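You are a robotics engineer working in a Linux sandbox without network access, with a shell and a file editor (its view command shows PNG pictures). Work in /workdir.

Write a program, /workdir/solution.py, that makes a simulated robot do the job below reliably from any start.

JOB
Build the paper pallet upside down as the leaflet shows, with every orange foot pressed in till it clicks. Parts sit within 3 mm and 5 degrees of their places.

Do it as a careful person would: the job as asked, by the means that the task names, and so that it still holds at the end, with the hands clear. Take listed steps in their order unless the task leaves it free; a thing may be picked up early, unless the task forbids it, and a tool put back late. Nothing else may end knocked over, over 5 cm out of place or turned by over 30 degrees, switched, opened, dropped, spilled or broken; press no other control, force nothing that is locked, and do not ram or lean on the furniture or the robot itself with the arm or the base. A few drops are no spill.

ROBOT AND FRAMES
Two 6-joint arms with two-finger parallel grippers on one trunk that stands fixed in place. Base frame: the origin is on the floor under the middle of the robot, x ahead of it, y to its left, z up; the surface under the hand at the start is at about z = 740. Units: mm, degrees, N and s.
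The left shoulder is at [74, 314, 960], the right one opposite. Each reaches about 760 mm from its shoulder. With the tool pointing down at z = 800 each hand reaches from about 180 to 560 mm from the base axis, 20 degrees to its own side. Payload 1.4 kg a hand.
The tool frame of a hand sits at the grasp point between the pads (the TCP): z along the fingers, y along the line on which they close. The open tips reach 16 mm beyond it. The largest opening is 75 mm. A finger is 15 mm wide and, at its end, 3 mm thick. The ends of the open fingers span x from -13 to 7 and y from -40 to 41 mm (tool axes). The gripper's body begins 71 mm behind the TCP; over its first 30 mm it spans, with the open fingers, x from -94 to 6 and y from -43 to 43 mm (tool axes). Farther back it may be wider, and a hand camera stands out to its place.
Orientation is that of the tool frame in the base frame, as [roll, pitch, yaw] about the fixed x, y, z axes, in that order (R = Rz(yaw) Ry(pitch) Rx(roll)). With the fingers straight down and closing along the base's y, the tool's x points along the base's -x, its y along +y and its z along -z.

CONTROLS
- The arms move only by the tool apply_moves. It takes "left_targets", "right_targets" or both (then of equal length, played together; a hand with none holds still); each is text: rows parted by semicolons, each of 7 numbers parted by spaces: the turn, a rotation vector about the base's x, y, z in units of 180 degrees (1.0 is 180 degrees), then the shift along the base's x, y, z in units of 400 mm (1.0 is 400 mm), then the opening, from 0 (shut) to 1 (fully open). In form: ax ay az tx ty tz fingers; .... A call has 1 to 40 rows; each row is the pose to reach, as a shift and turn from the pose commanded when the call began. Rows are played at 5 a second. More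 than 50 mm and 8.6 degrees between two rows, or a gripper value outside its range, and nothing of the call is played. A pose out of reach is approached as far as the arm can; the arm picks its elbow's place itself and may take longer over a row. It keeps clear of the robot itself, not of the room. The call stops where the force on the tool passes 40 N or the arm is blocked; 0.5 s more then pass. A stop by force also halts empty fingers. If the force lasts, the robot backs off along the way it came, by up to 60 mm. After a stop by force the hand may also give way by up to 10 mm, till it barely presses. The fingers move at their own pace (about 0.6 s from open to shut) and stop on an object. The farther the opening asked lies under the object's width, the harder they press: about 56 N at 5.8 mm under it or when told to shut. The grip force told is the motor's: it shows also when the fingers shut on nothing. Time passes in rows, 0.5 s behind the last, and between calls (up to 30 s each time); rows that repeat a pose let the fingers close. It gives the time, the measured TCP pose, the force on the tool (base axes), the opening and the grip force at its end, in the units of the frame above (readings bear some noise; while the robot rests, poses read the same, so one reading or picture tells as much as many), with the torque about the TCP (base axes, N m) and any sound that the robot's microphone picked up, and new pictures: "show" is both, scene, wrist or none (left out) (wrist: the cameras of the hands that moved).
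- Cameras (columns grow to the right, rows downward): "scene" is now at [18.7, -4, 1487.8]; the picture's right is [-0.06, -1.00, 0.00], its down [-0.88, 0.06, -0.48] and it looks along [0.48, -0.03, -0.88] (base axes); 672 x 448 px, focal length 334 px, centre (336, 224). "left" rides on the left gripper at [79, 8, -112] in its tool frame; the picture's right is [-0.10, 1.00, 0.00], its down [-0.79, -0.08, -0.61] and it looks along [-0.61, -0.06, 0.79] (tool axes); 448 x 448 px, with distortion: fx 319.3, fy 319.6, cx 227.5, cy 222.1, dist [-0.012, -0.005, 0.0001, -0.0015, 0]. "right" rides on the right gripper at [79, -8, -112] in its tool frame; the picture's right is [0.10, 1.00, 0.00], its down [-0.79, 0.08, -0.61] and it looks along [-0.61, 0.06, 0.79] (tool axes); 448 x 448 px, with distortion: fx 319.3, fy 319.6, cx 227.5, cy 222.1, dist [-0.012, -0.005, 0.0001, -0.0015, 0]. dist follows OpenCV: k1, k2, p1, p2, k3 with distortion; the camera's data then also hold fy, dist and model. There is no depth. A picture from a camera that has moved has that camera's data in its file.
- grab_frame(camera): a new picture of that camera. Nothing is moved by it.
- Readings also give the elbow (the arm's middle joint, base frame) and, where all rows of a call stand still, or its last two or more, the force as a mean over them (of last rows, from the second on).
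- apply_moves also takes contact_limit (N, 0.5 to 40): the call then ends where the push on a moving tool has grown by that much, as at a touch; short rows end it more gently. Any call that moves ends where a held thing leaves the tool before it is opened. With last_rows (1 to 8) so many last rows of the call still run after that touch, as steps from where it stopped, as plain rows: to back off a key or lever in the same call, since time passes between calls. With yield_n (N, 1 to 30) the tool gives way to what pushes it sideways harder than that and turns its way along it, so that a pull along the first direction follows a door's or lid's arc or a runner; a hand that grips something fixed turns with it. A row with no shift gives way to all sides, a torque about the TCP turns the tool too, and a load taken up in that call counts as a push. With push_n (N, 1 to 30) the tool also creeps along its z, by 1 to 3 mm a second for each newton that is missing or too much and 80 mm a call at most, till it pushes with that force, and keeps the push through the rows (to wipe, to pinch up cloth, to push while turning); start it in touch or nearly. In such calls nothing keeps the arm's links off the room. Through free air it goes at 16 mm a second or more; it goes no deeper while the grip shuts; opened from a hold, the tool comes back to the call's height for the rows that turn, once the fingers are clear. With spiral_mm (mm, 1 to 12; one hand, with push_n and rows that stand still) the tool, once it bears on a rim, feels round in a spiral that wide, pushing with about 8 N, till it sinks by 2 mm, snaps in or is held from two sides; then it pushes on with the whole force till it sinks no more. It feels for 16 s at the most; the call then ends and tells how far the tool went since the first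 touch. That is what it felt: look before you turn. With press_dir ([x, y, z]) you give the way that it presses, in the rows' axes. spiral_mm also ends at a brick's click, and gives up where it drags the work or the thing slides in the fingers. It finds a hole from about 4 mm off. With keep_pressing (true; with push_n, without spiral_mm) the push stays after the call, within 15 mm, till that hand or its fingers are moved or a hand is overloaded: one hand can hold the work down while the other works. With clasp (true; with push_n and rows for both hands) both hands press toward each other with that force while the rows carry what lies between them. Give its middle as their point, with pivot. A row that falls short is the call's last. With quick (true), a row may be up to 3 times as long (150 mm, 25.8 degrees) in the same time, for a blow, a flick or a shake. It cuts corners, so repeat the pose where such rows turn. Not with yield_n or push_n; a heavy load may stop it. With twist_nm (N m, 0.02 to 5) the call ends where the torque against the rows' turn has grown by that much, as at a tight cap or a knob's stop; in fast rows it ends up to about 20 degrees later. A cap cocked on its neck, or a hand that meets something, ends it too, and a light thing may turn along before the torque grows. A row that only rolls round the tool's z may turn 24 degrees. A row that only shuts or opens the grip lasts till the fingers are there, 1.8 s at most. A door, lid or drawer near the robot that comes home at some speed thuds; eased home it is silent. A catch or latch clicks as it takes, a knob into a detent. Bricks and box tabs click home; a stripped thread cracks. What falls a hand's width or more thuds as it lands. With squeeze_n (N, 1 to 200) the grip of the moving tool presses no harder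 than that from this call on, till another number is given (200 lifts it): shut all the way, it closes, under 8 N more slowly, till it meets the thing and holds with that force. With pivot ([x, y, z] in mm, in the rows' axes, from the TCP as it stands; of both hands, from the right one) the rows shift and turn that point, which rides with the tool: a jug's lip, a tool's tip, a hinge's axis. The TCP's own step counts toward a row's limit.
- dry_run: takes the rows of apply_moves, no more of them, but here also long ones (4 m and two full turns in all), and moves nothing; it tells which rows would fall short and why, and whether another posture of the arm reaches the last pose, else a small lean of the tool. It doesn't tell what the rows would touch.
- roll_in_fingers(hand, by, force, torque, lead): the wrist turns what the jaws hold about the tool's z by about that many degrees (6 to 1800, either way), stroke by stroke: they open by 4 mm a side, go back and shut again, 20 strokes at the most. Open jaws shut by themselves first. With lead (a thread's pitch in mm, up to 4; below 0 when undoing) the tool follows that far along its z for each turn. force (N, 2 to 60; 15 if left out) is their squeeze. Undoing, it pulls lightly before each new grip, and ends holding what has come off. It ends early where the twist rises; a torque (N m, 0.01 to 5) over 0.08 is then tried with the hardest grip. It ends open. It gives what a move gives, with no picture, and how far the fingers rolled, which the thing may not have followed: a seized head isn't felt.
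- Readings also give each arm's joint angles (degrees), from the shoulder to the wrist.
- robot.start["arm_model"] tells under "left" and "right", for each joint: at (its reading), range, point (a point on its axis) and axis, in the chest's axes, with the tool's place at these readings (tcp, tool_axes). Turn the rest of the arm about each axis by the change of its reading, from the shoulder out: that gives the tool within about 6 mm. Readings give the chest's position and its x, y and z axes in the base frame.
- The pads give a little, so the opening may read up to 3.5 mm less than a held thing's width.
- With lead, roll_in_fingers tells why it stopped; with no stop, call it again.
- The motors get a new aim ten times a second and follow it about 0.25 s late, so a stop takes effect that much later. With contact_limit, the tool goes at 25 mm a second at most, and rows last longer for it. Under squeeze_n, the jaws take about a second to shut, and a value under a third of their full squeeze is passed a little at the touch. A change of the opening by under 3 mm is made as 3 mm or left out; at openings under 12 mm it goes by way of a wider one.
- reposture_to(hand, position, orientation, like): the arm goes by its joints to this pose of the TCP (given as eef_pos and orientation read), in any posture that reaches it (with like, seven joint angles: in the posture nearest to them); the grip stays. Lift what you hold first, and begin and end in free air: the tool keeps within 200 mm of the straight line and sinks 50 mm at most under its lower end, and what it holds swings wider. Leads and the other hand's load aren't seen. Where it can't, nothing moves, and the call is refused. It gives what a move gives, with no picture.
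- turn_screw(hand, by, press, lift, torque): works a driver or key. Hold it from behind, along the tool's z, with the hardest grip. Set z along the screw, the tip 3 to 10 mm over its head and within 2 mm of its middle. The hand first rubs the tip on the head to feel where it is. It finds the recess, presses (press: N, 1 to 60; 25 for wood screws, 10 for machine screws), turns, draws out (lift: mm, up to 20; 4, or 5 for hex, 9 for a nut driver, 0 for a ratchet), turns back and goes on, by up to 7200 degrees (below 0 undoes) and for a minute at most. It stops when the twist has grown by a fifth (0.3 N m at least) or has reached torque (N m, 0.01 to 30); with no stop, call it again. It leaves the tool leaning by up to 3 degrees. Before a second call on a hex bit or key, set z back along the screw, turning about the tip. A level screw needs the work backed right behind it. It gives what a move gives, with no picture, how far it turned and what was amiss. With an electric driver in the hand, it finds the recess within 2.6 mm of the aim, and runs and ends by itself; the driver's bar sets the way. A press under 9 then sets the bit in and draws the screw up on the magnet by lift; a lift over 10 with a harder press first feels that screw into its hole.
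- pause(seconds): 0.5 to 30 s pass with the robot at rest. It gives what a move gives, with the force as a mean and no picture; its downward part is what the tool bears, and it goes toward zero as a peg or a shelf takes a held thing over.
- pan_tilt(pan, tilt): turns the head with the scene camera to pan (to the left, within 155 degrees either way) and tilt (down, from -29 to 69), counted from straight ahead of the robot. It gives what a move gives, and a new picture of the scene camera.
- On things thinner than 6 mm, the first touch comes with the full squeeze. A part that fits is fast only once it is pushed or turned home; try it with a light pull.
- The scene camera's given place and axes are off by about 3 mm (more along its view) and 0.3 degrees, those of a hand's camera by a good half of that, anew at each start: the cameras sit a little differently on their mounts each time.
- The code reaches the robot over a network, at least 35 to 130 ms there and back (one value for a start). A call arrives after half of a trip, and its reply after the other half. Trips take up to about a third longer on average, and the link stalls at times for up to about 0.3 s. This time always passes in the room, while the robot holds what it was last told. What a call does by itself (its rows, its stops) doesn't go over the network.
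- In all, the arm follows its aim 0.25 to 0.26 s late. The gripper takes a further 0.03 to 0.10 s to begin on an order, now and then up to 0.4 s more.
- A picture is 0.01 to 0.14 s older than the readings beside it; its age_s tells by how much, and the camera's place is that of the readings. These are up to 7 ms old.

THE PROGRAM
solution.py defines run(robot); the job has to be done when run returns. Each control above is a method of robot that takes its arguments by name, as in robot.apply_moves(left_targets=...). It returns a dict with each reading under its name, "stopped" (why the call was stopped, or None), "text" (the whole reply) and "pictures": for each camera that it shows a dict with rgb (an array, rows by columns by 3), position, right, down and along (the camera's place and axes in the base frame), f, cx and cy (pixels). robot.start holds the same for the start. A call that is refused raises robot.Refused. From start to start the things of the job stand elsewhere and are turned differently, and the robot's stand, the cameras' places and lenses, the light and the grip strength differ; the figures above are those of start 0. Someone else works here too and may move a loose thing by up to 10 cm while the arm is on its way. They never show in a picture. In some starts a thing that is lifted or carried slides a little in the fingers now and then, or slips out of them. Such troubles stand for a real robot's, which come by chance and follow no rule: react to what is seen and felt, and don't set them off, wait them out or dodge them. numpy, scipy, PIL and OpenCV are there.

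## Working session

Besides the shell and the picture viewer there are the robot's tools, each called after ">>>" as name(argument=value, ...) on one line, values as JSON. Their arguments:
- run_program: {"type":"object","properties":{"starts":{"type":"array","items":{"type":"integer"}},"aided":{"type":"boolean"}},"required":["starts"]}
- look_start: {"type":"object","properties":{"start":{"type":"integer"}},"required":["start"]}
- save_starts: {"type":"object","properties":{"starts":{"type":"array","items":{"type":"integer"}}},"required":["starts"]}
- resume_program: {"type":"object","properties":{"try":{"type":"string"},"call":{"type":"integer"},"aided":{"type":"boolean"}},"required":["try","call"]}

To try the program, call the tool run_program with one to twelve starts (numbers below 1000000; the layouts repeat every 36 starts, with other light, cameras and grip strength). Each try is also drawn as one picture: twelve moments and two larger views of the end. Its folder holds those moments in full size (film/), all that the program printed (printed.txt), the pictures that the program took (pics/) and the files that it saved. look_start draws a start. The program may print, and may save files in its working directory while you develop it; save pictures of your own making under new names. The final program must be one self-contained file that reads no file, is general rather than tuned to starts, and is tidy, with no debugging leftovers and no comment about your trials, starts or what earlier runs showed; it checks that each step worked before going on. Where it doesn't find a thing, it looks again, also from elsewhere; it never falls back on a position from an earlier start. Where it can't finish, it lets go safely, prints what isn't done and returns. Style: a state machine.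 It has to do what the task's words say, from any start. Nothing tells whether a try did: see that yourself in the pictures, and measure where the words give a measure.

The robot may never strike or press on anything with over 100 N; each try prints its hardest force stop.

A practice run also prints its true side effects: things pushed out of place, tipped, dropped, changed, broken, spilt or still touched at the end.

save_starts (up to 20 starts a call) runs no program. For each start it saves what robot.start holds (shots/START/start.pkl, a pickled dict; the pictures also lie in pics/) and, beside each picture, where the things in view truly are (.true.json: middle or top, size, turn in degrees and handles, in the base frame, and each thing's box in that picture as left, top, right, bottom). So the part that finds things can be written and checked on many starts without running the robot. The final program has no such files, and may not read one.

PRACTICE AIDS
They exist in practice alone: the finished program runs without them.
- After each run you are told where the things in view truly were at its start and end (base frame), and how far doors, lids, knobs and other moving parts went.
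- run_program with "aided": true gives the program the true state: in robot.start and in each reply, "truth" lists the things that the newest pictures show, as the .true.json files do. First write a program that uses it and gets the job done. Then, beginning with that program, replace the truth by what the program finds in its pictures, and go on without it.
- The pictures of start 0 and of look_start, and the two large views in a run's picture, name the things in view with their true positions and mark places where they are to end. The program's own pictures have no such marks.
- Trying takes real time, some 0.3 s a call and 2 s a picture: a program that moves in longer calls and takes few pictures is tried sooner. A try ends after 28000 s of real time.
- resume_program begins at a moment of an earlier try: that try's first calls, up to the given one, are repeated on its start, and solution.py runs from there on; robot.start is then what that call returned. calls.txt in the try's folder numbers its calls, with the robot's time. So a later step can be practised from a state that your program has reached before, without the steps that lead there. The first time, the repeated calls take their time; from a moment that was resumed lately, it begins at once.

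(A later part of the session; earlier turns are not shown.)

```bash
cd /workdir && cat src/e_plan.py src/f_survey.py
```

```text
# ------------------------------------------------------------------ grasps

DOWN = np.diag([-1.0, 1, -1])
PAD = np.array([-3.0, 0, 1])
FINGER_END = 16.0
ROBOT_BODY = [Part("robot", pose((0, 0, 585)), [(np.array([166.0, 440, 300]), 0.0, False)]),
              Part("robot", pose((0, 0, 1200)), [(np.array([60.0, 60, 400]), 0.0, True)])] + [
              Part("robot", pose(arm_base(side)), [(np.array([55.0, 55, 90]), 0.0, True)]) for side in SIDES]


def finger_rows(width):
    """Slices through a finger, from its tip back: z, least and greatest x, inner and outer y."""
    z = np.array([14.0, 4, -8, -21, -35, -49, -63])
    back = np.interp(z, [-58, -48, -35, -20, 0, 16], [-94, -72, -53, -36, -16, -6])
    return np.c_[z, back, np.full(7, 6.0), np.full(7, width / 2), width / 2 + 4 + 0.3 * (14 - z)]


def hand_balls(side, width):
    """Balls that fill the hand at an opening: x, y, z and radius in the tool's frame."""
    balls = [(x, y, -84, 18) for x in (-80, -56, -32, -8) for y in (-28, 0, 28)]
    balls += [(-44, 0, -125, 38), (-44, 0, -190, 68), (25, 0, -128, 12), (55, 0, -128, 12), (87, 8 * SIDES[side], -123, 20)]
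    for z, back, front, inner, outer in finger_rows(width):
        radius = (outer - inner) / 2
        for x in np.linspace(back + radius, front - radius, 2 if z > 0 else 4):
            balls += [(x, sense * (inner + radius), z, radius) for sense in (-1, 1)]
    return np.array(balls)


def part_balls(part):
    if part.kind == "runner":
        return np.array([(x, y, 0, 11) for x in np.linspace(-142, 142, 15) for y in (-20, 0, 20)])
    return np.array([(0, 0, z, 26) for z in ((-24, 0, 28) if part.kind == "foot" else (-16, 16))])


def clearance(tools, balls, obstacles):
    """For each tool pose, the least gap between its balls and the table or the obstacles, up to 30."""
    points = (tools[:, :3, :3] @ balls[:, :3].T + tools[:, :3, 3:]).transpose(0, 2, 1).reshape(-1, 3)
    radii = np.tile(balls[:, 3], len(tools))
    low, high = points.T - radii - 30, points.T + radii + 30
    gaps = np.minimum(points[:, 2] - TABLE - radii, 30)
    for obstacle in obstacles:
        least, most = obstacle.bounds()
        near = np.flatnonzero((low[0] < most[0]) & (high[0] > least[0]) & (low[1] < most[1]) & (high[1] > least[1])
                              & (low[2] < most[2]))
        gaps[near] = np.minimum(gaps[near], obstacle.distance(points[near]) - radii[near])
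    return gaps.reshape(len(tools), -1).min(axis=1)


class Grasp:
    """A way to hold a part: how far along it, how the hand leans against it, and the width held.

    An awkward grasp may also stop short of the part's middle, or close askew to it.
    With no width, it is a touch with the tips of the shut fingers.
    """

    def __init__(self, along, lean, width, cost=0.0, short=0.0, skew=0.0):
        self.along, self.lean, self.width, self.cost, self.short, self.skew = along, lean, width, cost, short, skew
        self.opening = 72 if skew else min(width + 16, 72) if width else 0
        self.point = PAD + short * UP if width else np.array([-6 * np.sign(lean), 0, FINGER_END])

    def tools(self, part, side):
        """The tool poses that hold the part in this way."""
        turn = rot_y(self.lean) @ DOWN
        if part.kind == "runner":
            tip = FINGER_END * math.cos(math.radians(self.lean)) + 6 * abs(math.sin(math.radians(self.lean)))
            return part.at @ SPINS[[0, len(SPINS) // 2]] @ pose((self.along, 0, tip - 4.5), turn)
        first = UP if abs(part.axis[2]) < 0.8 else part.place - arm_base(side)
        across = unit(np.cross(part.axis, first))
        frame = pose(part.place + part.axis * self.along, np.c_[np.cross(across, part.axis), across, part.axis])
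        return frame @ SPINS @ pose(turn=rot_x(self.skew) @ turn) @ pose(-self.point)


def hole_slant(along, lean):
    """How slantwise the hand's camera sees the best hole of a runner that is held in this way; infinite if it sees none."""
    holes = (np.array([[-HOLE_OUT, 0, 0], [HOLE_OUT, 0, 0]]) - [along, 0, 0]) @ rot_y(lean) @ DOWN
    angles = np.degrees(np.arctan2(79 - holes[:, 0], 115 + holes[:, 2]))
    return np.where((angles > 9) & (angles < 51), np.abs(angles - lean), np.inf).min()


SPINS = np.array([pose(turn=rot_z(angle)) for angle in range(0, 360, 12)])
GRASPS = {
    "core": [Grasp(16, lean, 44, 0.004 * abs(lean)) for lean in range(-64, 65, 8)]
            + [Grasp(21, lean, 44, 0.5 + (short / 11) ** 2, short) for lean in (-56, -62, -66, -69) for short in (7, 13, 19)],
    "foot": [Grasp(35, lean, 48, 0.008 * abs(lean)) for lean in range(-84, 85, 6)],
    "runner": [Grasp(along, lean, 58, 0.01 * abs(along) + (hole_slant(along, lean) / 50) ** 2)
               for along in range(-90, 91, 15) for lean in range(-45, 28, 9) if hole_slant(along, lean) < 90],
}
PRESSES = [Grasp(FOOT_HALF, lean, 0) for lean in range(-60, 31, 3)]
STROKE = Grasp(0, 0, 0)
AWKWARD_GRASPS = {
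    "core": [Grasp(along, lean, 44, (short / 11) ** 2, short) for along in (-16, 0, 16, 23) for short in (0, 7, 13, 19)
             for lean in range(-132, 133, 6)],
    "foot": [Grasp(along, sense * lean, width, (short / 9) ** 2 + (skew / 22) ** 2, short, skew)
             for along, width in ((35, 48), (8, 34), (-14, 34), (-30, 34)) for short in (0, 6, 11) for skew in (0, -18, 18, -34, 34)
             for lean in range(24, 157, 12) for sense in (-1, 1) if short < 11 or width < 48],
    "runner": [Grasp(along, lean, 58, 0.01 * abs(along)) for along in range(-125, 126, 25) for lean in range(-60, 61, 15)],
}


def backed_off(tools, share=1.0):
    """Where the hand waits and looks before it goes in to these poses."""
    return shifted(tools, share * (35 * UP - 55 * tools[..., :3, 2]))


def reach_costs(arm, tools, width, obstacles):
    """How awkward it is to go to each pose, back off from it and lift from it; infinite if it can't be done."""
    ways = np.array([tools, backed_off(tools, 0.35), backed_off(tools), raised(tools, 70)])
    beyond = arm.calibration.overreach(ways)
    ways[..., :3, 3] -= beyond
    beyond = np.linalg.norm(beyond, axis=-1)
    joints = arm.calibration.joints(ways)
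    room = np.minimum(joint_room(joints[0]), joint_room(joints[1:]).min(axis=0) + 2)
    costs = np.full(len(tools), np.inf)
    fit = np.flatnonzero((room > 3) & (beyond[0] == 0) & (beyond[1] < 4) & (tools[:, 2, 2] < 0.15))
    if len(fit):
        gap = clearance(ways[:3, fit].reshape(-1, 4, 4), hand_balls(arm.side, width), obstacles).reshape(3, -1).min(axis=0)
        lean = np.arccos(-tools[fit, 2, 2].clip(-1, 1))
        bend = np.degrees(np.sqrt((arm.calibration.slack(tools[fit]) + 1.8) / 64.5)) - 8
        costs[fit] = (np.where(gap > 0.5, 2.5 * np.exp(-gap.clip(0) / 4), np.inf) + 2 * np.exp(-room[fit] / 8)
                      + 2 * np.exp(-bend / 10) + 0.6 * lean ** 2 + 0.5 * np.abs(tools[fit, 2, 1]) + tools[fit, 2, 1] ** 2)
    for failed in arm.failed_poses:
        costs += np.exp(-(((tools - failed)[:, :3] / [0.4, 0.4, 0.4, 40]) ** 2).sum(axis=(1, 2)))
    return costs


class Stand:
    """A pose in which a part rests, with the cost and the best tool pose for each arm and grasp there."""

    def __init__(self, part, arms, grasps, obstacles, cost=0.0):
        self.part, self.cost = part, cost
        self.options = [(arm, grasp) for arm in arms for grasp in grasps]
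        tools = np.array([grasp.tools(part, arm.side) for arm, grasp in self.options])
        costs = np.empty(tools.shape[:2])
        for arm, opening in {(arm, grasp.opening) for arm, grasp in self.options}:
            these = [(a, grasp.opening) == (arm, opening) for a, grasp in self.options]
            costs[these] = reach_costs(arm, tools[these].reshape(-1, 4, 4), opening, obstacles).reshape(-1, tools.shape[1])
        self.costs = costs.min(axis=1) + [grasp.cost / 2 for _, grasp in self.options]
        self.tools = tools[np.arange(len(tools)), costs.argmin(axis=1)]


class Transfer:
    """One arm taking a part at one tool pose and putting it down at another."""

    def __init__(self, part, arm, grasp, take, put, cost, goal=None):
        self.part, self.arm, self.grasp, self.take, self.put = part, arm, grasp, take, put
        self.cost, self.origin, self.goal, self.slot = cost, part.at, goal, None

    @classmethod
    def between(cls, source, target):
        costs = source.costs + target.costs + source.cost + target.cost
        best = int(costs.argmin())
        return cls(source.part, *source.options[best], source.tools[best], target.tools[best], costs[best], target.part.at)


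def cheapest_route(sources, relays, targets):
    """The cheapest chain of up to three transfers from a source to a target: its cost and its first transfer."""
    onward = {target: 0.0 for target in targets}
    for _ in range(2):
        onward.update({relay: min(Transfer.between(relay, stand).cost + rest for stand, rest in onward.items())
                       for relay in relays})
    routes = [(Transfer.between(source, stand), rest) for source in sources for stand, rest in onward.items()]
    return min(((first.cost + rest, first) for first, rest in routes), key=lambda route: route[0], default=(np.inf, None))


# ------------------------------------------------------------------ survey

COUNTS = {"deck": 1, "foot": 6, "runner": 3, "core": 6}
TABLE_HALF = np.array([360, 650, 0])
LEAFLET_LEAN, LEAFLET_WIDTH, LEAFLET_HEIGHT = 23.0, 420.0, 297.0


def resting_poses(kind, place):
    """The ways in which a part can rest on a level surface at this place, each with how unusual it is."""
    poses = []
    for tilt, height in RESTS[kind]:
        if kind in ("deck", "runner"):
            headings = range(0, 180, 3)
        else:
            headings = range(0, 180 if kind == "core" else 360, 12) if 0 < tilt < 180 else [0]
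        odd = {90: 0.1, 180: 0.05}.get(tilt, 0.0)
        poses += [(pose(place + height * UP, rot_z(turn) @ rot_y(tilt)), odd) for turn in headings]
    return poses


def level_grid(middle, half, pitch):
    steps = np.arange(-round(half / pitch), round(half / pitch) + 1) * pitch
    x, y = np.meshgrid(steps, steps)
    return middle + np.dstack([x, y, 0 * x])


def widened(mask, pixels):
    return cv2.dilate(mask, cv2.getStructuringElement(cv2.MORPH_ELLIPSE, (2 * pixels + 1,) * 2))


def table_outline(view):
    """The corners of the table top, where its rectangle covers the most blue; or None."""
    blue, best = ramp(-view.warmth, 0.03, 0.22) * view.free, (0.3, None)
    for yaw in range(-12, 13):
        grid = level_grid(np.zeros(3), 1000, 10)[:, 40:161] @ rot_z(yaw).T + [600, 0, TABLE]
        cover = cv2.blur(view.sample(blue, view.pixels(grid)), (TABLE_HALF[0] // 5 + 1, TABLE_HALF[1] // 5 + 1),
                         borderType=cv2.BORDER_CONSTANT)
        _, most, _, spot = cv2.minMaxLoc(cover)
        if most > best[0]:
            best = (most, grid[spot[::-1]] + TABLE_HALF * np.array([[1, 1, 0], [1, -1, 0], [-1, -1, 0], [-1, 1, 0]]) @ rot_z(yaw).T)
    return best[1]


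def depth_inside(outline, points):
    """How far the points lie inside a convex outline."""
    inward = unit(np.cross(UP, np.roll(outline, 1, axis=0) - outline))
    inward *= np.sign(((outline.mean(axis=0) - outline) * inward).sum(axis=1))[:, None]
    return (points @ inward.T - (outline * inward).sum(axis=1)).min(axis=1)


def shows_floor(view, floor):
    """Whether the grey floor of a hole in the deck is in sight."""
    return view.sample(view.warmth, view.pixels(floor + 5 * unit((floor - view.eye) * [1, 1, 0]))[None])[0] < 0.35


class Survey:
    """Finds the parts in one picture: outlines are matched with the colours, then fitted to the edges."""

    def __init__(self, view, outline):
        self.view = view
        self.card = ramp(view.warmth, -0.05, 0.2)
        self.orange = ramp(view.redness, 0.2, 0.5) * widened((view.redness > 0.53).astype(np.uint8), 2)
        rows, columns = np.indices(view.free.shape)[:, ::2, ::2]
        inside = depth_inside(outline, view.on_level(np.c_[columns.ravel(), rows.ravel()], TABLE)) > 0
        self.table = cv2.resize(inside.reshape(rows.shape).astype(np.uint8), view.free.shape[::-1]) & view.free

    def paper_edges(self, lightness):
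        """The long near edges of the patches of white that are this much lighter than the table."""
        view = self.view
        paper = (view.warmth > -0.08) & (view.warmth < 0.36) & (view.light > np.median(view.light[self.table > 0]) + lightness)
        paper = cv2.morphologyEx(paper.astype(np.uint8) & self.table, cv2.MORPH_OPEN, np.ones((2, 2)))
        outlines = cv2.findContours(paper, cv2.RETR_EXTERNAL, cv2.CHAIN_APPROX_SIMPLE)[0]
        for hull in sorted(map(cv2.convexHull, outlines), key=cv2.contourArea, reverse=True)[:3]:
            corners = view.on_level(cv2.approxPolyDP(hull, 2.5, True)[:, 0], TABLE)
            sides = [(a, b) for a, b in zip(corners, np.roll(corners, 1, axis=0)) if abs(a[1] - b[1]) > 200]
            if sides and cv2.contourArea(hull) > 1500:
                yield min(sides, key=lambda side: side[0][0] + side[1][0])

    def leaflet(self):
        """The leaflet, from the line along which its white margin meets the table; or None."""
        edges = [(abs(np.linalg.norm(b - a) - LEAFLET_WIDTH) + 20 * (rank - lightness), a, b)
                 for lightness in (0.3, 0.1, -0.1, -0.3) for rank, (a, b) in enumerate(self.paper_edges(lightness))]
        if not edges:
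            return None
        _, a, b = min(edges, key=lambda edge: edge[0])
        turn = rot_z(heading(np.cross(b - a, UP) * np.sign(b[1] - a[1]))) @ rot_y(LEAFLET_LEAN)
        half = np.array([20, LEAFLET_WIDTH / 2 + 15, LEAFLET_HEIGHT / 2 + 5])
        return Part("leaflet", pose((a + b) / 2 + turn @ [16, 0, LEAFLET_HEIGHT / 2], turn), [(half, 0.0, False)])

    def evidence(self, kind, known):
        """Per pixel: 1 where it looks like an unknown part of this kind, -1 where it can't be one."""
        looks = self.orange if kind == "foot" else self.card * (1 - self.orange)
        evidence = (2 * looks - 1 + (self.orange if kind != "foot" else 0)) * self.table
        for part in sorted(known, key=lambda part: part.kind != "deck"):
            covered = widened(self.view.shape_of(part.hulls()), 1) > 0
            if part.kind == "deck" and kind != "foot" and covered.any():
                evidence[covered] = self._against_deck(kind, part, covered)[covered]
            elif part.kind == kind or kind != "foot":
                evidence[covered] = -0.15
            elif part.kind == "leaflet":
                evidence[covered] = np.minimum(evidence[covered], 0.05)
        return evidence.astype(np.float32)

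    def _against_deck(self, kind, deck, covered):
        """On the deck, runners show as duller and lighter card, and cores as duller card with a dark bore."""
        view = self.view
        duller = ramp(np.median(view.redness[covered]) - view.redness, 0.02, 0.07)
        lighter = view.light - np.median(view.light[covered])
        looks = duller * (ramp(lighter, 0.0, 0.2) if kind == "runner" else ramp(-lighter, -0.25, -0.1))
        looks = np.maximum(looks, ramp(-lighter, 0.55, 0.85) * (kind == "core"))
        empty = [hole for hole in np.c_[HOLES, np.zeros(6)] if shows_floor(view, carry(deck.at, hole))]
        mouths = view.shape_of(carry(deck.at, circle(hole + RECESS_DEPTH * UP, RECESS_RADIUS + 2, 16, 0)[:, :3]) for hole in empty)
        top = view.shape_of([deck.hulls()[0][1::2]])
        return np.where((mouths > 0) | (cv2.erode(top, np.ones((3, 3))) == 0), -0.1, 1.8 * looks - 0.8)

    def matches(self, kind, evidence, place):
        """Resting parts near this place whose outlines cover the evidence well, each with how well."""
        view, half = self.view, SOLIDS[kind][0][0]
        size = np.linalg.norm(half) + 45
        pitch, level = size / 45, place + half.min() * UP
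        patch = view.sample(evidence, view.pixels(level_grid(level, size + 0.8 * np.linalg.norm(half) + 15, pitch)))
        found = []
        for at, odd in resting_poses(kind, place):
            shape = np.zeros((91, 91), np.float32)
            for hull in Part(kind, at).hulls():
                cast = view.eye + (hull - view.eye) * ((level[2] - view.eye[2]) / (hull[:, 2:] - view.eye[2]))
                paint(shape, (cast - level)[:, :2] / pitch + 45, 1)
            inner = cv2.matchTemplate(patch, shape, cv2.TM_CCORR)
            around = cv2.matchTemplate(patch, widened(shape, 2) - shape, cv2.TM_CCORR)
            _, top, _, spot = cv2.minMaxLoc(inner - 0.6 * around)
            shift = (np.array(spot) - (len(inner) - 1) / 2) * pitch
            found.append((top * (1 - odd), Part(kind, shifted(at, np.r_[shift, 0])), inner[spot[::-1]] / shape.sum() - odd))
        return [match[1:] for match in sorted(found, key=lambda match: -match[0])[:6 if kind == "foot" else 3]]

    def likeliest(self, kind, evidence, place, known):
        """The part near this place that suits colours and edges best, and how well, up to 1."""
        best = (None, 0.0)
        for part, cover in self.matches(kind, evidence, place):
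            if cover > 0.3:
                slack = 10 if kind in ("deck", "runner") else 4
                fit = Fit(self.view, [part], [Freedom.level([part], slack, 5)], known).refine((4, 3, 2))
                best = max(best, (part, 0.6 * fit.share(part) + 0.4 * cover), key=lambda match: match[1])
        return best

    def find(self, kind, known, doubted=()):
        """The likeliest part of this kind besides the known things, or None. At doubted places it has to be plain."""
        view, evidence = self.view, self.evidence(kind, known)
        blobs = cv2.morphologyEx((cv2.GaussianBlur(evidence, (0, 0), 1.2) > 0.25).astype(np.uint8), cv2.MORPH_CLOSE, np.ones((5, 5)))
        thickness, best = cv2.distanceTransform(blobs, cv2.DIST_L2, 3), (None, 0.52)
        for _ in range(12):
            _, thickest, _, seed = cv2.minMaxLoc(thickness)
            if thickest < 2 or best[1] > 0.8:
                break
            place, higher = (view.on_level([seed], level + 22)[0] - 22 * UP for level in (TABLE, TABLE + 2 * DECK_HALF[2]))
            if any(part.kind == "deck" and part.distance(higher - 5 * UP) < 0 for part in known):
                place = higher
            part, quality = self.likeliest(kind, evidence, place, known)
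            if part:
                quality -= 0.12 * sum(np.linalg.norm(part.place - spot) < 40 for spot in doubted)
                best = max(best, (part, quality), key=lambda match: match[1])
            cv2.circle(thickness, seed, int(1.5 * thickest) + 4, 0, -1)
        self.last = best[1]  #DEV
        return best[0]
```

```bash
cd /workdir && cat src/g_pallet.py src/h_planner.py
```

```text
# ------------------------------------------------------------------ pallet

STEPS = ("core", "runner", "foot")
CORE_SEAT = DECK_HALF[2] - RECESS_DEPTH + CORE_HALF
RUNNER_SEAT = CORE_SEAT + CORE_HALF - RUNNER_BORE_DEPTH + RUNNER_HALF[2]
FOOT_SEAT = RUNNER_SEAT + RUNNER_HALF[2] - FLANGE_UNDER
MARKS = {"core": [(0, 0, -CORE_HALF), (0, 0, CORE_HALF)], "runner": [(-HOLE_OUT, 0, 0), (HOLE_OUT, 0, 0)],
         "foot": [(0, 0, FLANGE_UNDER)]}
PLAY = {"core": 1.3, "runner": 1.0, "foot": 0.0}
LET_GO = {"core": 0.0, "runner": 0.0, "foot": 38.0}
FIRST_TOUCH = {"core": RECESS_DEPTH, "runner": RUNNER_BORE_DEPTH, "foot": FOOT_HALF + FLANGE_UNDER - LET_GO["foot"]}


class Slot:
    """A place of the finished pallet, the slots that it rests on, and the part that fills it."""

    def __init__(self, kind, deck, on_deck, supports=()):
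        self.kind, self.deck, self.on_deck, self.supports = kind, deck, on_deck, supports
        self.part, self.clicked, self.presses = None, False, 0
        self.seen_empty, self.best_match, self.alarms = False, 0.0, 0

    @property
    def at(self):
        return self.deck.at @ self.on_deck

    @property
    def release(self):
        """The pose in which the hand lets the part go."""
        return raised(self.at, LET_GO[self.kind])

    @property
    def aim(self):
        """The pose of release, as the parts beneath truly lie."""
        aim, beneath = self.release, [slot.part for slot in self.supports]
        if self.kind == "runner":
            first, second = (core.place for core in beneath)
            aim = pose(np.r_[(first + second)[:2] / 2, aim[2, 3]], rot_z(heading(second - first)))
        elif self.kind == "foot":
            aim[:2, 3] = min(carry(beneath[0].at, MARKS["runner"]), key=lambda hole: np.linalg.norm(hole - aim[:3, 3]))[:2]
        return aim

    def trial(self, part, failed):
        """The pose to aim the part at, ever farther to alternate sides after so many failed tries."""
        way = rot_z(heading(self.at[:3, 0]) + (180 if self.kind == "runner" else 137) * failed)[:, 0]
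        return shifted(nearest_pose(part, self.aim), way * min(1.8 * failed, 1.2 + 0.5 * failed))

    def heights(self, part):
        """How far the part's marks lie above the pose of release."""
        return carry(part.at, MARKS[self.kind])[:, 2] - carry(nearest_pose(part, self.release), MARKS[self.kind])[:, 2]

    def holds(self, part):
        """Whether the part sits in this slot, as far as pictures can tell."""
        off = carry(part.at, MARKS[self.kind]) - carry(nearest_pose(part, self.at), MARKS[self.kind])
        return np.linalg.norm(off[:, :2], axis=1).max() < 6 and off[:, 2].max() < {"core": 4, "runner": 3, "foot": 8}[self.kind]

    def settled(self, part):
        """The part's pose as far as this slot allows it."""
        middle = np.r_[self.aim[:2, 3], self.at[2, 3]]
        off = (part.place - middle) * [1, 1, 0]
        return pose(middle + unit(off) * min(np.linalg.norm(off), PLAY[self.kind]), rot_z(heading(part.at[:, 0])))

    def guesses(self):
        """The poses that a part may have come to here: seated, on the rim, or caught in it askew."""
        poses = [self.at, raised(self.at, {"core": RECESS_DEPTH, "runner": RUNNER_BORE_DEPTH, "foot": 30}[self.kind])]
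        for out, up, tilt, ways in ((5, 5, 15, SPINS[::4]), (21, 4, 61, SPINS[::2])) if self.kind == "core" else ():
            poses += [nudged(self.at, np.r_[out * way + up * UP, tilt * np.cross(UP, way)]) for way in ways[:, :3, 0]]
        return poses

    def shows(self, view):
        """What the hole for a core or a foot shows: "hole" if it is plainly empty, "foot", or None."""
        if self.kind == "core":
            return "hole" if shows_floor(view, self.at[:3, 3] - CORE_HALF * UP) else None
        top = raised(self.supports[0].part.at, RUNNER_HALF[2])
        pixels = view.pixels(np.vstack([np.r_[self.aim[:2, 3], top[2, 3]], carry(top, [(x, 18, 0) for x in (-70, 0, 70)])]))
        light, redness = view.sample(view.light, pixels), view.sample(view.redness, pixels)
        return "hole" if light[0] < np.median(light[1:]) - 1.05 else "foot" if redness[0] > 0.45 else None

    @property
    def ready(self):
        return self.part is None and all(support.part for support in self.supports)

    def fill(self, part):
        self.part, self.clicked, self.presses, self.best_match = part, False, 0, 0.0
        if part:
            part.at = self.settled(part)


def pallet_slots(deck):
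    cores = {(x, y): Slot("core", deck, pose((x, y, CORE_SEAT))) for x, y in HOLES}
    runners = {x: Slot("runner", deck, pose((x, 0, RUNNER_SEAT), rot_z(90)), [cores[x, -HOLE_OUT], cores[x, HOLE_OUT]])
               for x in COLUMNS}
    return [*cores.values(), *runners.values()] + [Slot("foot", deck, pose((x, y, FOOT_SEAT)), [runners[x]]) for x, y in HOLES]


def nearest_pose(part, at):
    """Of the poses that look just like `at`, the one nearest to the part's own."""
    if part.kind in ("deck", "runner"):
        return at if at[:3, 0] @ part.at[:3, 0] > 0 else at @ pose(turn=rot_z(180))
    reversed_ = part.kind == "core" and part.axis @ at[:3, 2] < 0
    return pose(at[:3, 3], swing(part.axis, -at[:3, 2] if reversed_ else at[:3, 2]) @ part.at[:3, :3])


class World:
    """What is known of the table: its outline, the leaflet, the deck, the parts and the pallet's slots."""

    def __init__(self):
        self.outline = self.leaflet = self.deck = self.deck_found = None
        self.parts, self.slots, self.doubted = [], [], []
        self.scene_error, self.jolted = np.eye(4), False

    @property
    def things(self):
        return [thing for thing in (self.deck, self.leaflet) if thing] + self.parts

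    def seated(self):
        return [slot.part for slot in self.slots if slot.part]

    def loose(self, kind=None):
        return [part for part in self.parts if part not in self.seated() and kind in (None, part.kind)]

    def missing(self, kind):
        return COUNTS[kind] - sum(part.kind == kind for part in self.parts)

    def ground(self, place):
        """The point of the table or the deck beneath this place."""
        on_deck = self.deck.distance(np.r_[place[:2], self.deck.place[2]]) < 0
        return np.r_[place[:2], TABLE + 2 * DECK_HALF[2] * on_deck]

    def slot_at(self, part):
        """The slot, ready for its part, at which this part lies; or None."""
        return next((slot for slot in self.slots if slot.kind == part.kind and slot.ready
                     and np.linalg.norm(slot.at[:2, 3] - part.place[:2]) < 28 and part.place[2] > slot.at[2, 3] - 8), None)

    def forget(self, part):
        """Takes a part for missing, and all that rested on it for loose."""
        self.parts.remove(part)
        for slot in self.slots:
            if slot.part is part or not all(support.part for support in slot.supports):
                slot.fill(None)

    def discover(self, view):
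        """Finds table, leaflet and deck in a picture of the scene camera, and how that camera sits."""
        self.outline = table_outline(view)
        if self.outline is None:
            return False
        survey = Survey(view, self.outline)
        self.leaflet = survey.leaflet()
        self.deck = survey.find("deck", self.things)
        if self.deck:
            given = view.camera
            mount = Freedom(None, view.eye, np.diag([2.5, 2.5, 4, 0.25, 0.25, 0.25]))
            Fit(view, [self.deck], [mount, Freedom.level([self.deck], 20, 2)]).refine((3, 2, 2))
            self.scene_error, view.camera = inverse(given) @ view.camera, given
            self.slots, self.deck_found = pallet_slots(self.deck), self.deck.place.copy()
        return self.deck is not None

    def follow_deck(self, survey):
        """Notices if the deck has been moved; tells whether it was found."""
        deck, riders = Part("deck", self.deck.at), self.seated()
        fit = Fit(survey.view, [deck], [Freedom.level([deck], 4, 1.5)], self.parts).refine((4, 3, 2, 2))
        if fit.share(deck) < 0.55:
            deck = survey.find("deck", [thing for thing in self.things if thing not in [self.deck] + riders])
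            if deck is None:
                return False
        motion = nearest_pose(self.deck, deck.at) @ inverse(self.deck.at)
        corners = self.deck.hulls()[0]
        say("deck", np.abs(carry(motion, corners) - corners).max(), fit.share(fit.parts[0]))  #DEV
        if np.abs(carry(motion, corners) - corners).max() > 1.5:
            for thing in [self.deck] + riders:
                thing.at = motion @ thing.at
        self.jolted = False
        return True

    def looks_seated(self, slot, view):
        """Whether the scene camera still shows the slot's part; a core under a runner shows only through the hole."""
        if slot.kind == "foot":
            return slot.shows(view) != "hole"
        if any(slot in other.supports for other in self.slots if other.part):
            holes = [other for other in self.slots if other.ready and np.allclose(other.on_deck[:2, 3], slot.on_deck[:2, 3])]
            return all(hole.shows(view) for hole in holes)
        part = Part(slot.kind, slot.part.at)
        others = [thing for thing in self.things if thing is not slot.part]
        fit = Fit(view, [part], [Freedom.level([part], 1.5, 1)], others).refine((3, 2, 2))
        slot.best_match = max(slot.best_match, fit.share(part))
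        return fit.shown[0] < 12 or fit.share(part) > max(0.45, slot.best_match - 0.22)

    def follow_seated(self, view):
        """Forgets the parts that no longer look seated, unless their slots have often raised this alarm."""
        for slot in self.slots[::-1]:
            if slot.part and slot.alarms < 3 and not self.looks_seated(slot, view):
                say("lost", slot.kind, slot.part.place, "seated", slot.best_match)  #DEV
                slot.alarms += 1
                self.forget(slot.part)

    def follow_loose(self, view, held):
        """Fits the loose parts to a picture, and forgets those that aren't where they were."""
        for part in [part for part in self.loose() if part not in held]:
            at = part.at
            fit = Fit(view, [part], [Freedom.level([part], 4, 4)], self.things).refine((3, 2, 2))
            if np.linalg.norm(part.place - at[:3, 3]) < 3:
                part.at = at
            if fit.shown[0] > 12 and fit.share(part) < 0.6:
                say("lost", part.kind, at[:3, 3], fit.shown, fit.matched)  #DEV
                self.forget(part)

    def seek_in_slot(self, view, slot):
        """The part that lies unknown at this slot, or None."""
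        if any(part.distance(slot.at[:3, 3]) < 10 for part in self.loose()):
            return None
        if slot.kind != "runner" and slot.shows(view) != {"core": None, "foot": "foot"}[slot.kind]:
            return None
        parts = [Part(slot.kind, at) for at in slot.guesses()]
        shares = [Fit(view, [part], [Freedom.level([part], 1.5, 1.5)], self.things).refine((2, 2)).share(part) for part in parts]
        shares[0] += 0.15
        if max(shares) > {"core": 0.55, "runner": 0.75, "foot": 0.0}[slot.kind]:
            say("found in slot", slot.kind, slot.at[:3, 3], np.array(shares) * 100)  #DEV
            return parts[np.argmax(shares)]
        return None

    def seek_parts(self, survey):
        """Looks for the missing parts: in the slots, then on the table and the deck."""
        for slot in self.slots:
            part = slot.ready and not slot.seen_empty and self.missing(slot.kind) and self.seek_in_slot(survey.view, slot)
            if part:
                self.parts.append(part)
        for kind in ("foot", "runner", "core"):
            while self.missing(kind):
                part = survey.find(kind, self.things, self.doubted)
                if part is None:
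                    break
                say("found", part.kind, part.place, part.axis, round(survey.last, 2))  #DEV
                part.seen_from = survey.view.eye
                self.parts.append(part)

    def update(self, view, held):
        """Brings all up to date from a picture of the scene camera; tells whether the deck was found."""
        if self.deck is None and not self.discover(view):
            return False
        view.camera = view.camera @ self.scene_error
        survey = Survey(view, self.outline)
        if not self.follow_deck(survey):
            return False
        self.follow_seated(view)
        self.follow_loose(view, held)
        self.seek_parts(survey)
        return True


# ---------------------------------------------------------------- planning

RELAY_COST, RAKE_COST = 0.9, 0.6
ROLLING_RADIUS, EASY_REACH, MOST_DECK_SHIFT = 204.0, 570.0, 41.0
RAKE_TURNS = np.array([rot_z(yaw) @ rot_y(-lean) @ DOWN @ rot_z(roll)
                       for yaw in (-20, 0, 20) for lean in range(22, 77, 6) for roll in range(-90, 91, 30)])


class Planner:
    """Chooses the next transfer: straight to a slot, by way of a free spot, or to get at a part."""

    def __init__(self, arms, world):
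        self.arms, self.world = arms, world
        self.fetched = []

    def nearest_arm(self, place):
        return min(self.arms, key=lambda arm: np.linalg.norm(place - arm_base(arm.side)))

    def stand(self, part, things, cost=0.0, grasps=None):
        obstacles = [thing for thing in things if thing is not part] + ROBOT_BODY
        return Stand(part, self.arms, grasps or GRASPS[part.kind], obstacles, cost)

    def target(self, slot, things):
        """The stand in a slot. A foot is held so that the camera sees its end and the hole."""
        stand = self.stand(Part(slot.kind, slot.release), things)
        if slot.kind == "foot":
            stand.costs += [np.inf if not -57 < grasp.lean < 15 else 0.04 * max(grasp.lean + 6, 0) for _, grasp in stand.options]
        return stand

    def free_spots(self, things, room):
        """Spots of the table with this much room round them, the roomiest of each patch, with their room."""
        spots = []
        for corner in [np.array([x, y, TABLE]) for x in (300, 440, 580) for y in range(-600, 601, 150)]:
            patch = level_grid(corner, 70, 14).reshape(-1, 3)
            gaps = np.min([thing.distance(patch + 15 * UP) for thing in things + ROBOT_BODY], axis=0)
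            gaps = np.minimum(gaps, depth_inside(self.world.outline, patch) - 30)
            best = (np.minimum(gaps, room + 40) - 0.05 * np.linalg.norm(patch - corner, axis=1)).argmax()
            if gaps[best] > room:
                spots.append((patch[best], gaps[best]))
        return spots

    def relays(self, kind):
        """Stands in which the part is upright and can be taken afresh, also by the other arm."""
        deck, things = self.world.deck, self.world.things
        height = {"core": CORE_HALF, "runner": RUNNER_HALF[2], "foot": FOOT_HALF}[kind]
        lanes = [(a + b) / 2 for a, b in zip(COLUMNS, COLUMNS[1:])]
        poses = [(deck.at @ pose((x, y, DECK_HALF[2] + height), rot_z(90)), 0.3 * (kind == "foot"))
                 for x in lanes for y in ((0,) if kind == "runner" else (-90, 0, 90))]
        if kind != "runner":
            poses += [(pose(spot + height * UP), 0.3 * math.exp((50 - gap) / 20))
                      for spot, gap in self.free_spots(things, 50) if abs(spot[1]) < 520]
        others = [thing for thing in things if thing is not deck]
        return [self.stand(Part(kind, at), things, RELAY_COST + cost) for at, cost in poses
                if clearance(raised(at, 15)[None], part_balls(Part(kind, at)), others)[0] > 12]

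    def route(self, parts, slots):
        """The cost and the first transfer of the best route from one of these parts to one of these slots."""
        things = self.world.things
        if slots[0].kind == "runner" and parts:
            base = arm_base(self.nearest_arm(np.mean([part.place for part in self.world.loose("runner")], axis=0)).side)
            slots = [max(slots, key=lambda slot: np.linalg.norm(slot.at[:3, 3] - base))]
        targets = [self.target(slot, [thing for thing in things if [thing] != parts]) for slot in slots]
        sources = [self.stand(part, things, part.failures) for part in parts]
        sources = [source for source in sources if np.isfinite(source.costs).any()]
        cost, first = cheapest_route(sources, [], targets)
        if sources and cost > 2 * RELAY_COST + 1:
            cost, first = cheapest_route(sources, self.relays(slots[0].kind), targets)
        if first:
            first.slot = next((slot for slot in slots if np.allclose(slot.release, first.goal)), None)
        return cost, first

    def placement(self, part, arm, grasp, take, spots, others):
        """The transfer that sets the part, held at this tool pose, down on the handiest of these spots."""
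        across = unit(take[:3, 1] - part.axis * (take[:3, 1] @ part.axis))
        level = np.array([np.cross(across, part.axis), across, part.axis]) @ part.at[:3, :3]
        rests = [(sense * tilt, height) for tilt, height in RESTS[part.kind][:2] for sense in ((1, -1) if tilt else (1,))]
        rests += [(180, CORE_HALF)] * (part.kind == "core")
        rests = [pose(height * UP, rot_y(tilt) @ level) for tilt, height in rests]
        rests.append(shifted(nearest_pose(part, part.at_rest(0)), -part.place * [1, 1, 0]))
        goals = np.array([pose(spot, rot_z(turn)) @ rest for spot, _ in spots for rest in rests for turn in range(0, 360, 20)])
        puts, out = goals @ inverse(part.at) @ take, (goals[:, :3, 3] - arm_base(arm.side))[:, :2]
        costs = np.repeat([math.exp((48 - gap) / 20) for _, gap in spots], len(goals) // len(spots))
        costs += ((np.linalg.norm(out, axis=1) - 400) / 130) ** 2 + 0.4 * (1 + (unit(out) * goals[:, :2, 2]).sum(axis=1))
        costs += 3.0 * (part.kind == "core") * (np.abs(goals[:, 2, 2]) < 0.5)
        costs += 0.5 * reach_costs(arm, puts, grasp.opening, others + ROBOT_BODY)
        for best in np.argsort(costs)[:np.isfinite(costs).sum()]:
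            if clearance(raised(goals[best], 8)[None], part_balls(part), others)[0] > 0:
                return Transfer(part, arm, grasp, take, puts[best], costs[best], goals[best])
        return None

    def spots_for(self, part, others):
        return self.free_spots(others, 60 if part.kind == "runner" else 48)

    def set_aside(self, hand, grasp):
        """The transfer that frees a hand of what it holds, or None."""
        part = Part(hand.held.kind, hand.tool @ hand.hold)
        others = [thing for thing in self.world.things if thing is not hand.held]
        spots = self.spots_for(part, others)
        return self.placement(part, hand, grasp, hand.tool, spots, others) if spots else None

    def fetch(self, part, things, away_from=None):
        """The transfer that sets the part down where it is easy to take, or None."""
        others = [thing for thing in things if thing is not part]
        stand = Stand(part, self.arms, AWKWARD_GRASPS[part.kind], things + ROBOT_BODY)
        spots = [(spot, gap) for spot, gap in self.spots_for(part, others)
                 if away_from is None or np.linalg.norm(spot - away_from) > 200]
        best, order = None, np.argsort(stand.costs)
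        for option in np.r_[order[:6], order[6:120:8]] if spots else ():
            if stand.costs[option] + 0.3 < (best.cost if best else np.inf):
                transfer = self.placement(part, *stand.options[option], stand.tools[option], spots, others)
                if transfer:
                    transfer.cost += stand.costs[option]
                    best = transfer if best is None or transfer.cost < best.cost else best
        rake = self.rake(part, others) if away_from is None and not (best and best.cost < 2.2) else None
        return min(filter(None, (best, rake)), key=lambda transfer: transfer.cost, default=None)

    def rake_ways(self, part, home, others):
        """Costs, directions and lengths of the best clear ways home; a lying foot rolls round in a circle."""
        lengths, ways = np.arange(15, 226, 15), []
        if part.kind == "foot" and abs(part.axis[2]) < 0.8:
            apex = pose(part.place - ROLLING_RADIUS * part.axis)
            tracks = [(unit(sense * np.cross(UP, part.axis) + 0.3 * unit(home)), 0.0,
                       [apex @ pose(turn=rot_z(sense * angle)) @ inverse(apex) @ part.at for angle in np.degrees(lengths / ROLLING_RADIUS)])
                      for sense in (-1, 1)]
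        else:
            tracks = [(way, 3 * (way @ part.axis) ** 2, [shifted(part.at, length * way) for length in lengths[:6]])
                      for way in [rot_z(angle) @ unit(home) for angle in range(-48, 49, 12)]]
        for way, cost, poses in tracks:
            gaps = clearance(raised(poses, 8), part_balls(part), others)
            clear = np.cumprod(gaps > min(gaps[0], 2) - 1).sum()
            gains = np.linalg.norm(home) - np.linalg.norm((part.place + home - np.array(poses)[:clear, :3, 3])[:, :2], axis=1)
            if clear >= 3 and gains.max() > 15:
                ways.append((cost + 30 / gains.max() + 0.02 * max(40 - gains[:6].max(), 0), way, lengths[clear - 1]))
        return sorted(ways, key=lambda way: way[0])[:2]

    def rake(self, part, others):
        """The stroke of the shut fingers, over a far part or in a core's bore, that draws it nearer; or None."""
        arm = self.nearest_arm(part.place)
        home = (arm_base(arm.side) - part.place) * [1, 1, 0]
        if part.kind == "runner" or np.linalg.norm(home) < 600:
            return None
        upright, balls, best = abs(part.axis[2]) > 0.8, hand_balls(arm.side, 0), None
        top = part.place + UP * (part.bounds()[1][2] - part.place[2] if upright else SOLIDS[part.kind][0][0][0])
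        by_bore = upright and part.kind == "core"
        hooks = np.array([(-short, 8, 1.5 + short / 8) for short in (0, 4, 8)] if by_bore else
                         [(behind, depth, 25 / behind - depth / 30) for behind in (32, 40, 48, 56) for depth in (3, 10, 17)])
        turns = rot_z(heading(-home)) @ RAKE_TURNS
        for way_cost, way, length in self.rake_ways(part, home, others):
            tips = np.array([pose(top - behind * way - depth * UP, turn) for behind, depth, _ in hooks for turn in turns])
            tools, (behind, depth, costs) = tips @ pose(-FINGER_END * UP), np.repeat(hooks, len(turns), axis=0).T
            costs = RAKE_COST + costs + way_cost + 0.35 * reach_costs(arm, tools, 0, others + ROBOT_BODY)
            options = np.argsort(costs)[:np.isfinite(costs).sum()]
            if len(options) and not by_bore:
                options = options[clearance(tools[options], balls, [part]) > -2]
            for option in options[:60]:
                stroke = 60 if by_bore else min(length + 15, 2 * behind[option])
                twist = np.r_[stroke * way - (21 - depth[option]) * UP, 12 * np.cross(unit(home), UP)]
                path = np.array([nudged(tips[option], share * twist) for share in (0.25, 0.5, 0.75, 1)]) @ pose(-FINGER_END * UP)
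                if (costs[option] < (best.cost if best else np.inf) and clearance(path, balls, others).min() > 1
                        and not arm.calibration.overreach(path).any()):
                    best = Transfer(part, arm, STROKE, tools[option], path[-1], costs[option], shifted(part.at, 0.6 * stroke * way))
        return best

    def ways_to_fetch(self, part):
        """Costs and transfers that bring a part within easy reach, or clear a neighbour out of its way."""
        things, fetch = self.world.things, self.fetch(part, self.world.things)
        again = 2.5 * self.fetched.count(part) + part.failures
        ways = [(fetch.cost + again, fetch)] if fetch else []
        if not fetch or fetch.cost + again > 4:
            others = [other for other in self.world.loose() if 0 < np.linalg.norm(other.place - part.place) < 230]
            for other in sorted(others, key=lambda other: np.linalg.norm(other.place - part.place))[:3]:
                fetch = self.fetch(other, things, part.place)
                if fetch:
                    freed = self.fetch(part, [thing for thing in things if thing is not other])
                    own = 0.5 * fetch.cost + 2.5 * self.fetched.count(other) + other.failures
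                    ways.append((own + again + (freed.cost if freed else 12), fetch))
        return ways

    def walled_in(self):
        """The loose feet that would be much harder to take once cores and runners stand on the deck."""
        world = self.world
        fixed = [thing for thing in world.things if thing.kind not in STEPS] + ROBOT_BODY
        built = [Part(slot.kind, slot.at) for slot in world.slots]

        def cost(foot, obstacles):
            return min(Stand(foot, self.arms, AWKWARD_GRASPS["foot"], obstacles + [foot]).costs.min(), 20)

        return [foot for foot in world.loose("foot") if world.deck.distance(foot.place) < 130 and foot not in self.fetched
                and cost(foot, fixed + built) > max(cost(foot, fixed) + 0.7, 1.8)]

    def in_the_way(self, slots):
        """The loose parts that lie where the parts of these slots have to go."""
        points = np.vstack([carry(raised(slot.at, up), part_balls(slot)[:, :3]) for slot in slots for up in (0, 30)])
        room = 12 if slots[0].kind == "runner" else 28
        return [part for part in self.world.loose() if part.distance(points).min() < room]

    def next_transfer(self, slots):
        """What to move next so that one of these slots gets filled, or None."""
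        ways = [] if self.world.seated() else [way for foot in self.walled_in() for way in self.ways_to_fetch(foot)]
        ways = [way for way in ways if way[0] < 10]
        if not ways:
            parts = self.in_the_way(slots)[:1] or self.world.loose(slots[0].kind)
            ways = [self.route([part for part in parts if part.kind == slots[0].kind], slots)]
            if ways[0][0] > 6.5:
                ways += [(cost + 3.5, fetch) for part in parts for cost, fetch in self.ways_to_fetch(part)]
        cost, best = min(ways, key=lambda way: way[0])
        return best if np.isfinite(cost) else None

    def hardest_slot(self, deck):
        """The cost of the hardest slot with the deck lying so; far out, the arm also presses weakly."""
        things, worst = [deck] + [thing for thing in self.world.things if thing.kind == "leaflet"], 0.0
        for slot in pallet_slots(deck):
            out = min(np.linalg.norm((slot.at[:3, 3] - arm_base(side))[:2]) for side in SIDES)
            worst = max(worst, min(self.target(slot, things).costs.min(), 20), (out - EASY_REACH) / 20)
            things.append(Part(slot.kind, slot.at))
        return worst

    def deck_pull(self):
        """If a slot is hardly within reach: the short pull at one of the deck's holes that helps most; else None."""
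        world, deck = self.world, self.world.deck
        others = [thing for thing in world.things if thing is not deck] + ROBOT_BODY
        least, best = self.hardest_slot(deck) - 0.4, None
        for x, y in HOLES if least > 1.5 else ():
            way, hole = unit(deck.at[:3, :3] @ [x, y, 0]), Part("foot", deck.at @ pose((x, y, -FOOT_HALF - 3)))
            hooks = [(arm, np.vstack([grasp.tools(hole, arm.side) for grasp in PRESSES if abs(grasp.lean) < 20])) for arm in self.arms]
            for length in (10, 20, 30, 40):
                moved = Part("deck", shifted(deck.at, length * way))
                met = [other for other in others if min(moved.distance(hull).min() for hull in other.hulls()) < 3
                       or other.distance(moved.hulls()[0]).min() < 3]
                if (np.linalg.norm(moved.place - world.deck_found) > MOST_DECK_SHIFT or any(other.kind not in STEPS for other in met)
                        or depth_inside(world.outline, carry(moved.at, np.c_[HOLES, np.zeros(6)])).min() < 10):
                    continue
                cost = self.hardest_slot(moved) + 0.3 * len(met)
                for arm, tools in hooks if cost < least else ():
                    ends = shifted(tools, (length + 25) * way)
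                    costs = cost + 0.03 * (reach_costs(arm, tools, 0, others) + reach_costs(arm, ends, 0, others))
                    if costs.min() < least:
                        least, hook = costs.min(), tools[costs.argmin()]
                        best = Transfer(deck, arm, STROKE, hook, shifted(hook, length * way), least, moved.at)
        return best

    def press(self, slot):
        """The arm and the tool pose with which to press a foot, with the wrist as near above it as can be; or None."""
        stand = self.stand(slot.part, self.world.things, grasps=PRESSES)
        wrists = np.array([arm_chain(arm.side, arm.calibration.joints(tool))[1][2]
                           for (arm, _), tool in zip(stand.options, stand.tools)])
        costs = stand.costs + ((wrists - slot.part.place)[:, :2] ** 2).sum(axis=1) / 55 ** 2
        option = costs.argmin()
        return (stand.options[option][0], stand.tools[option]) if np.isfinite(costs[option]) else None
```

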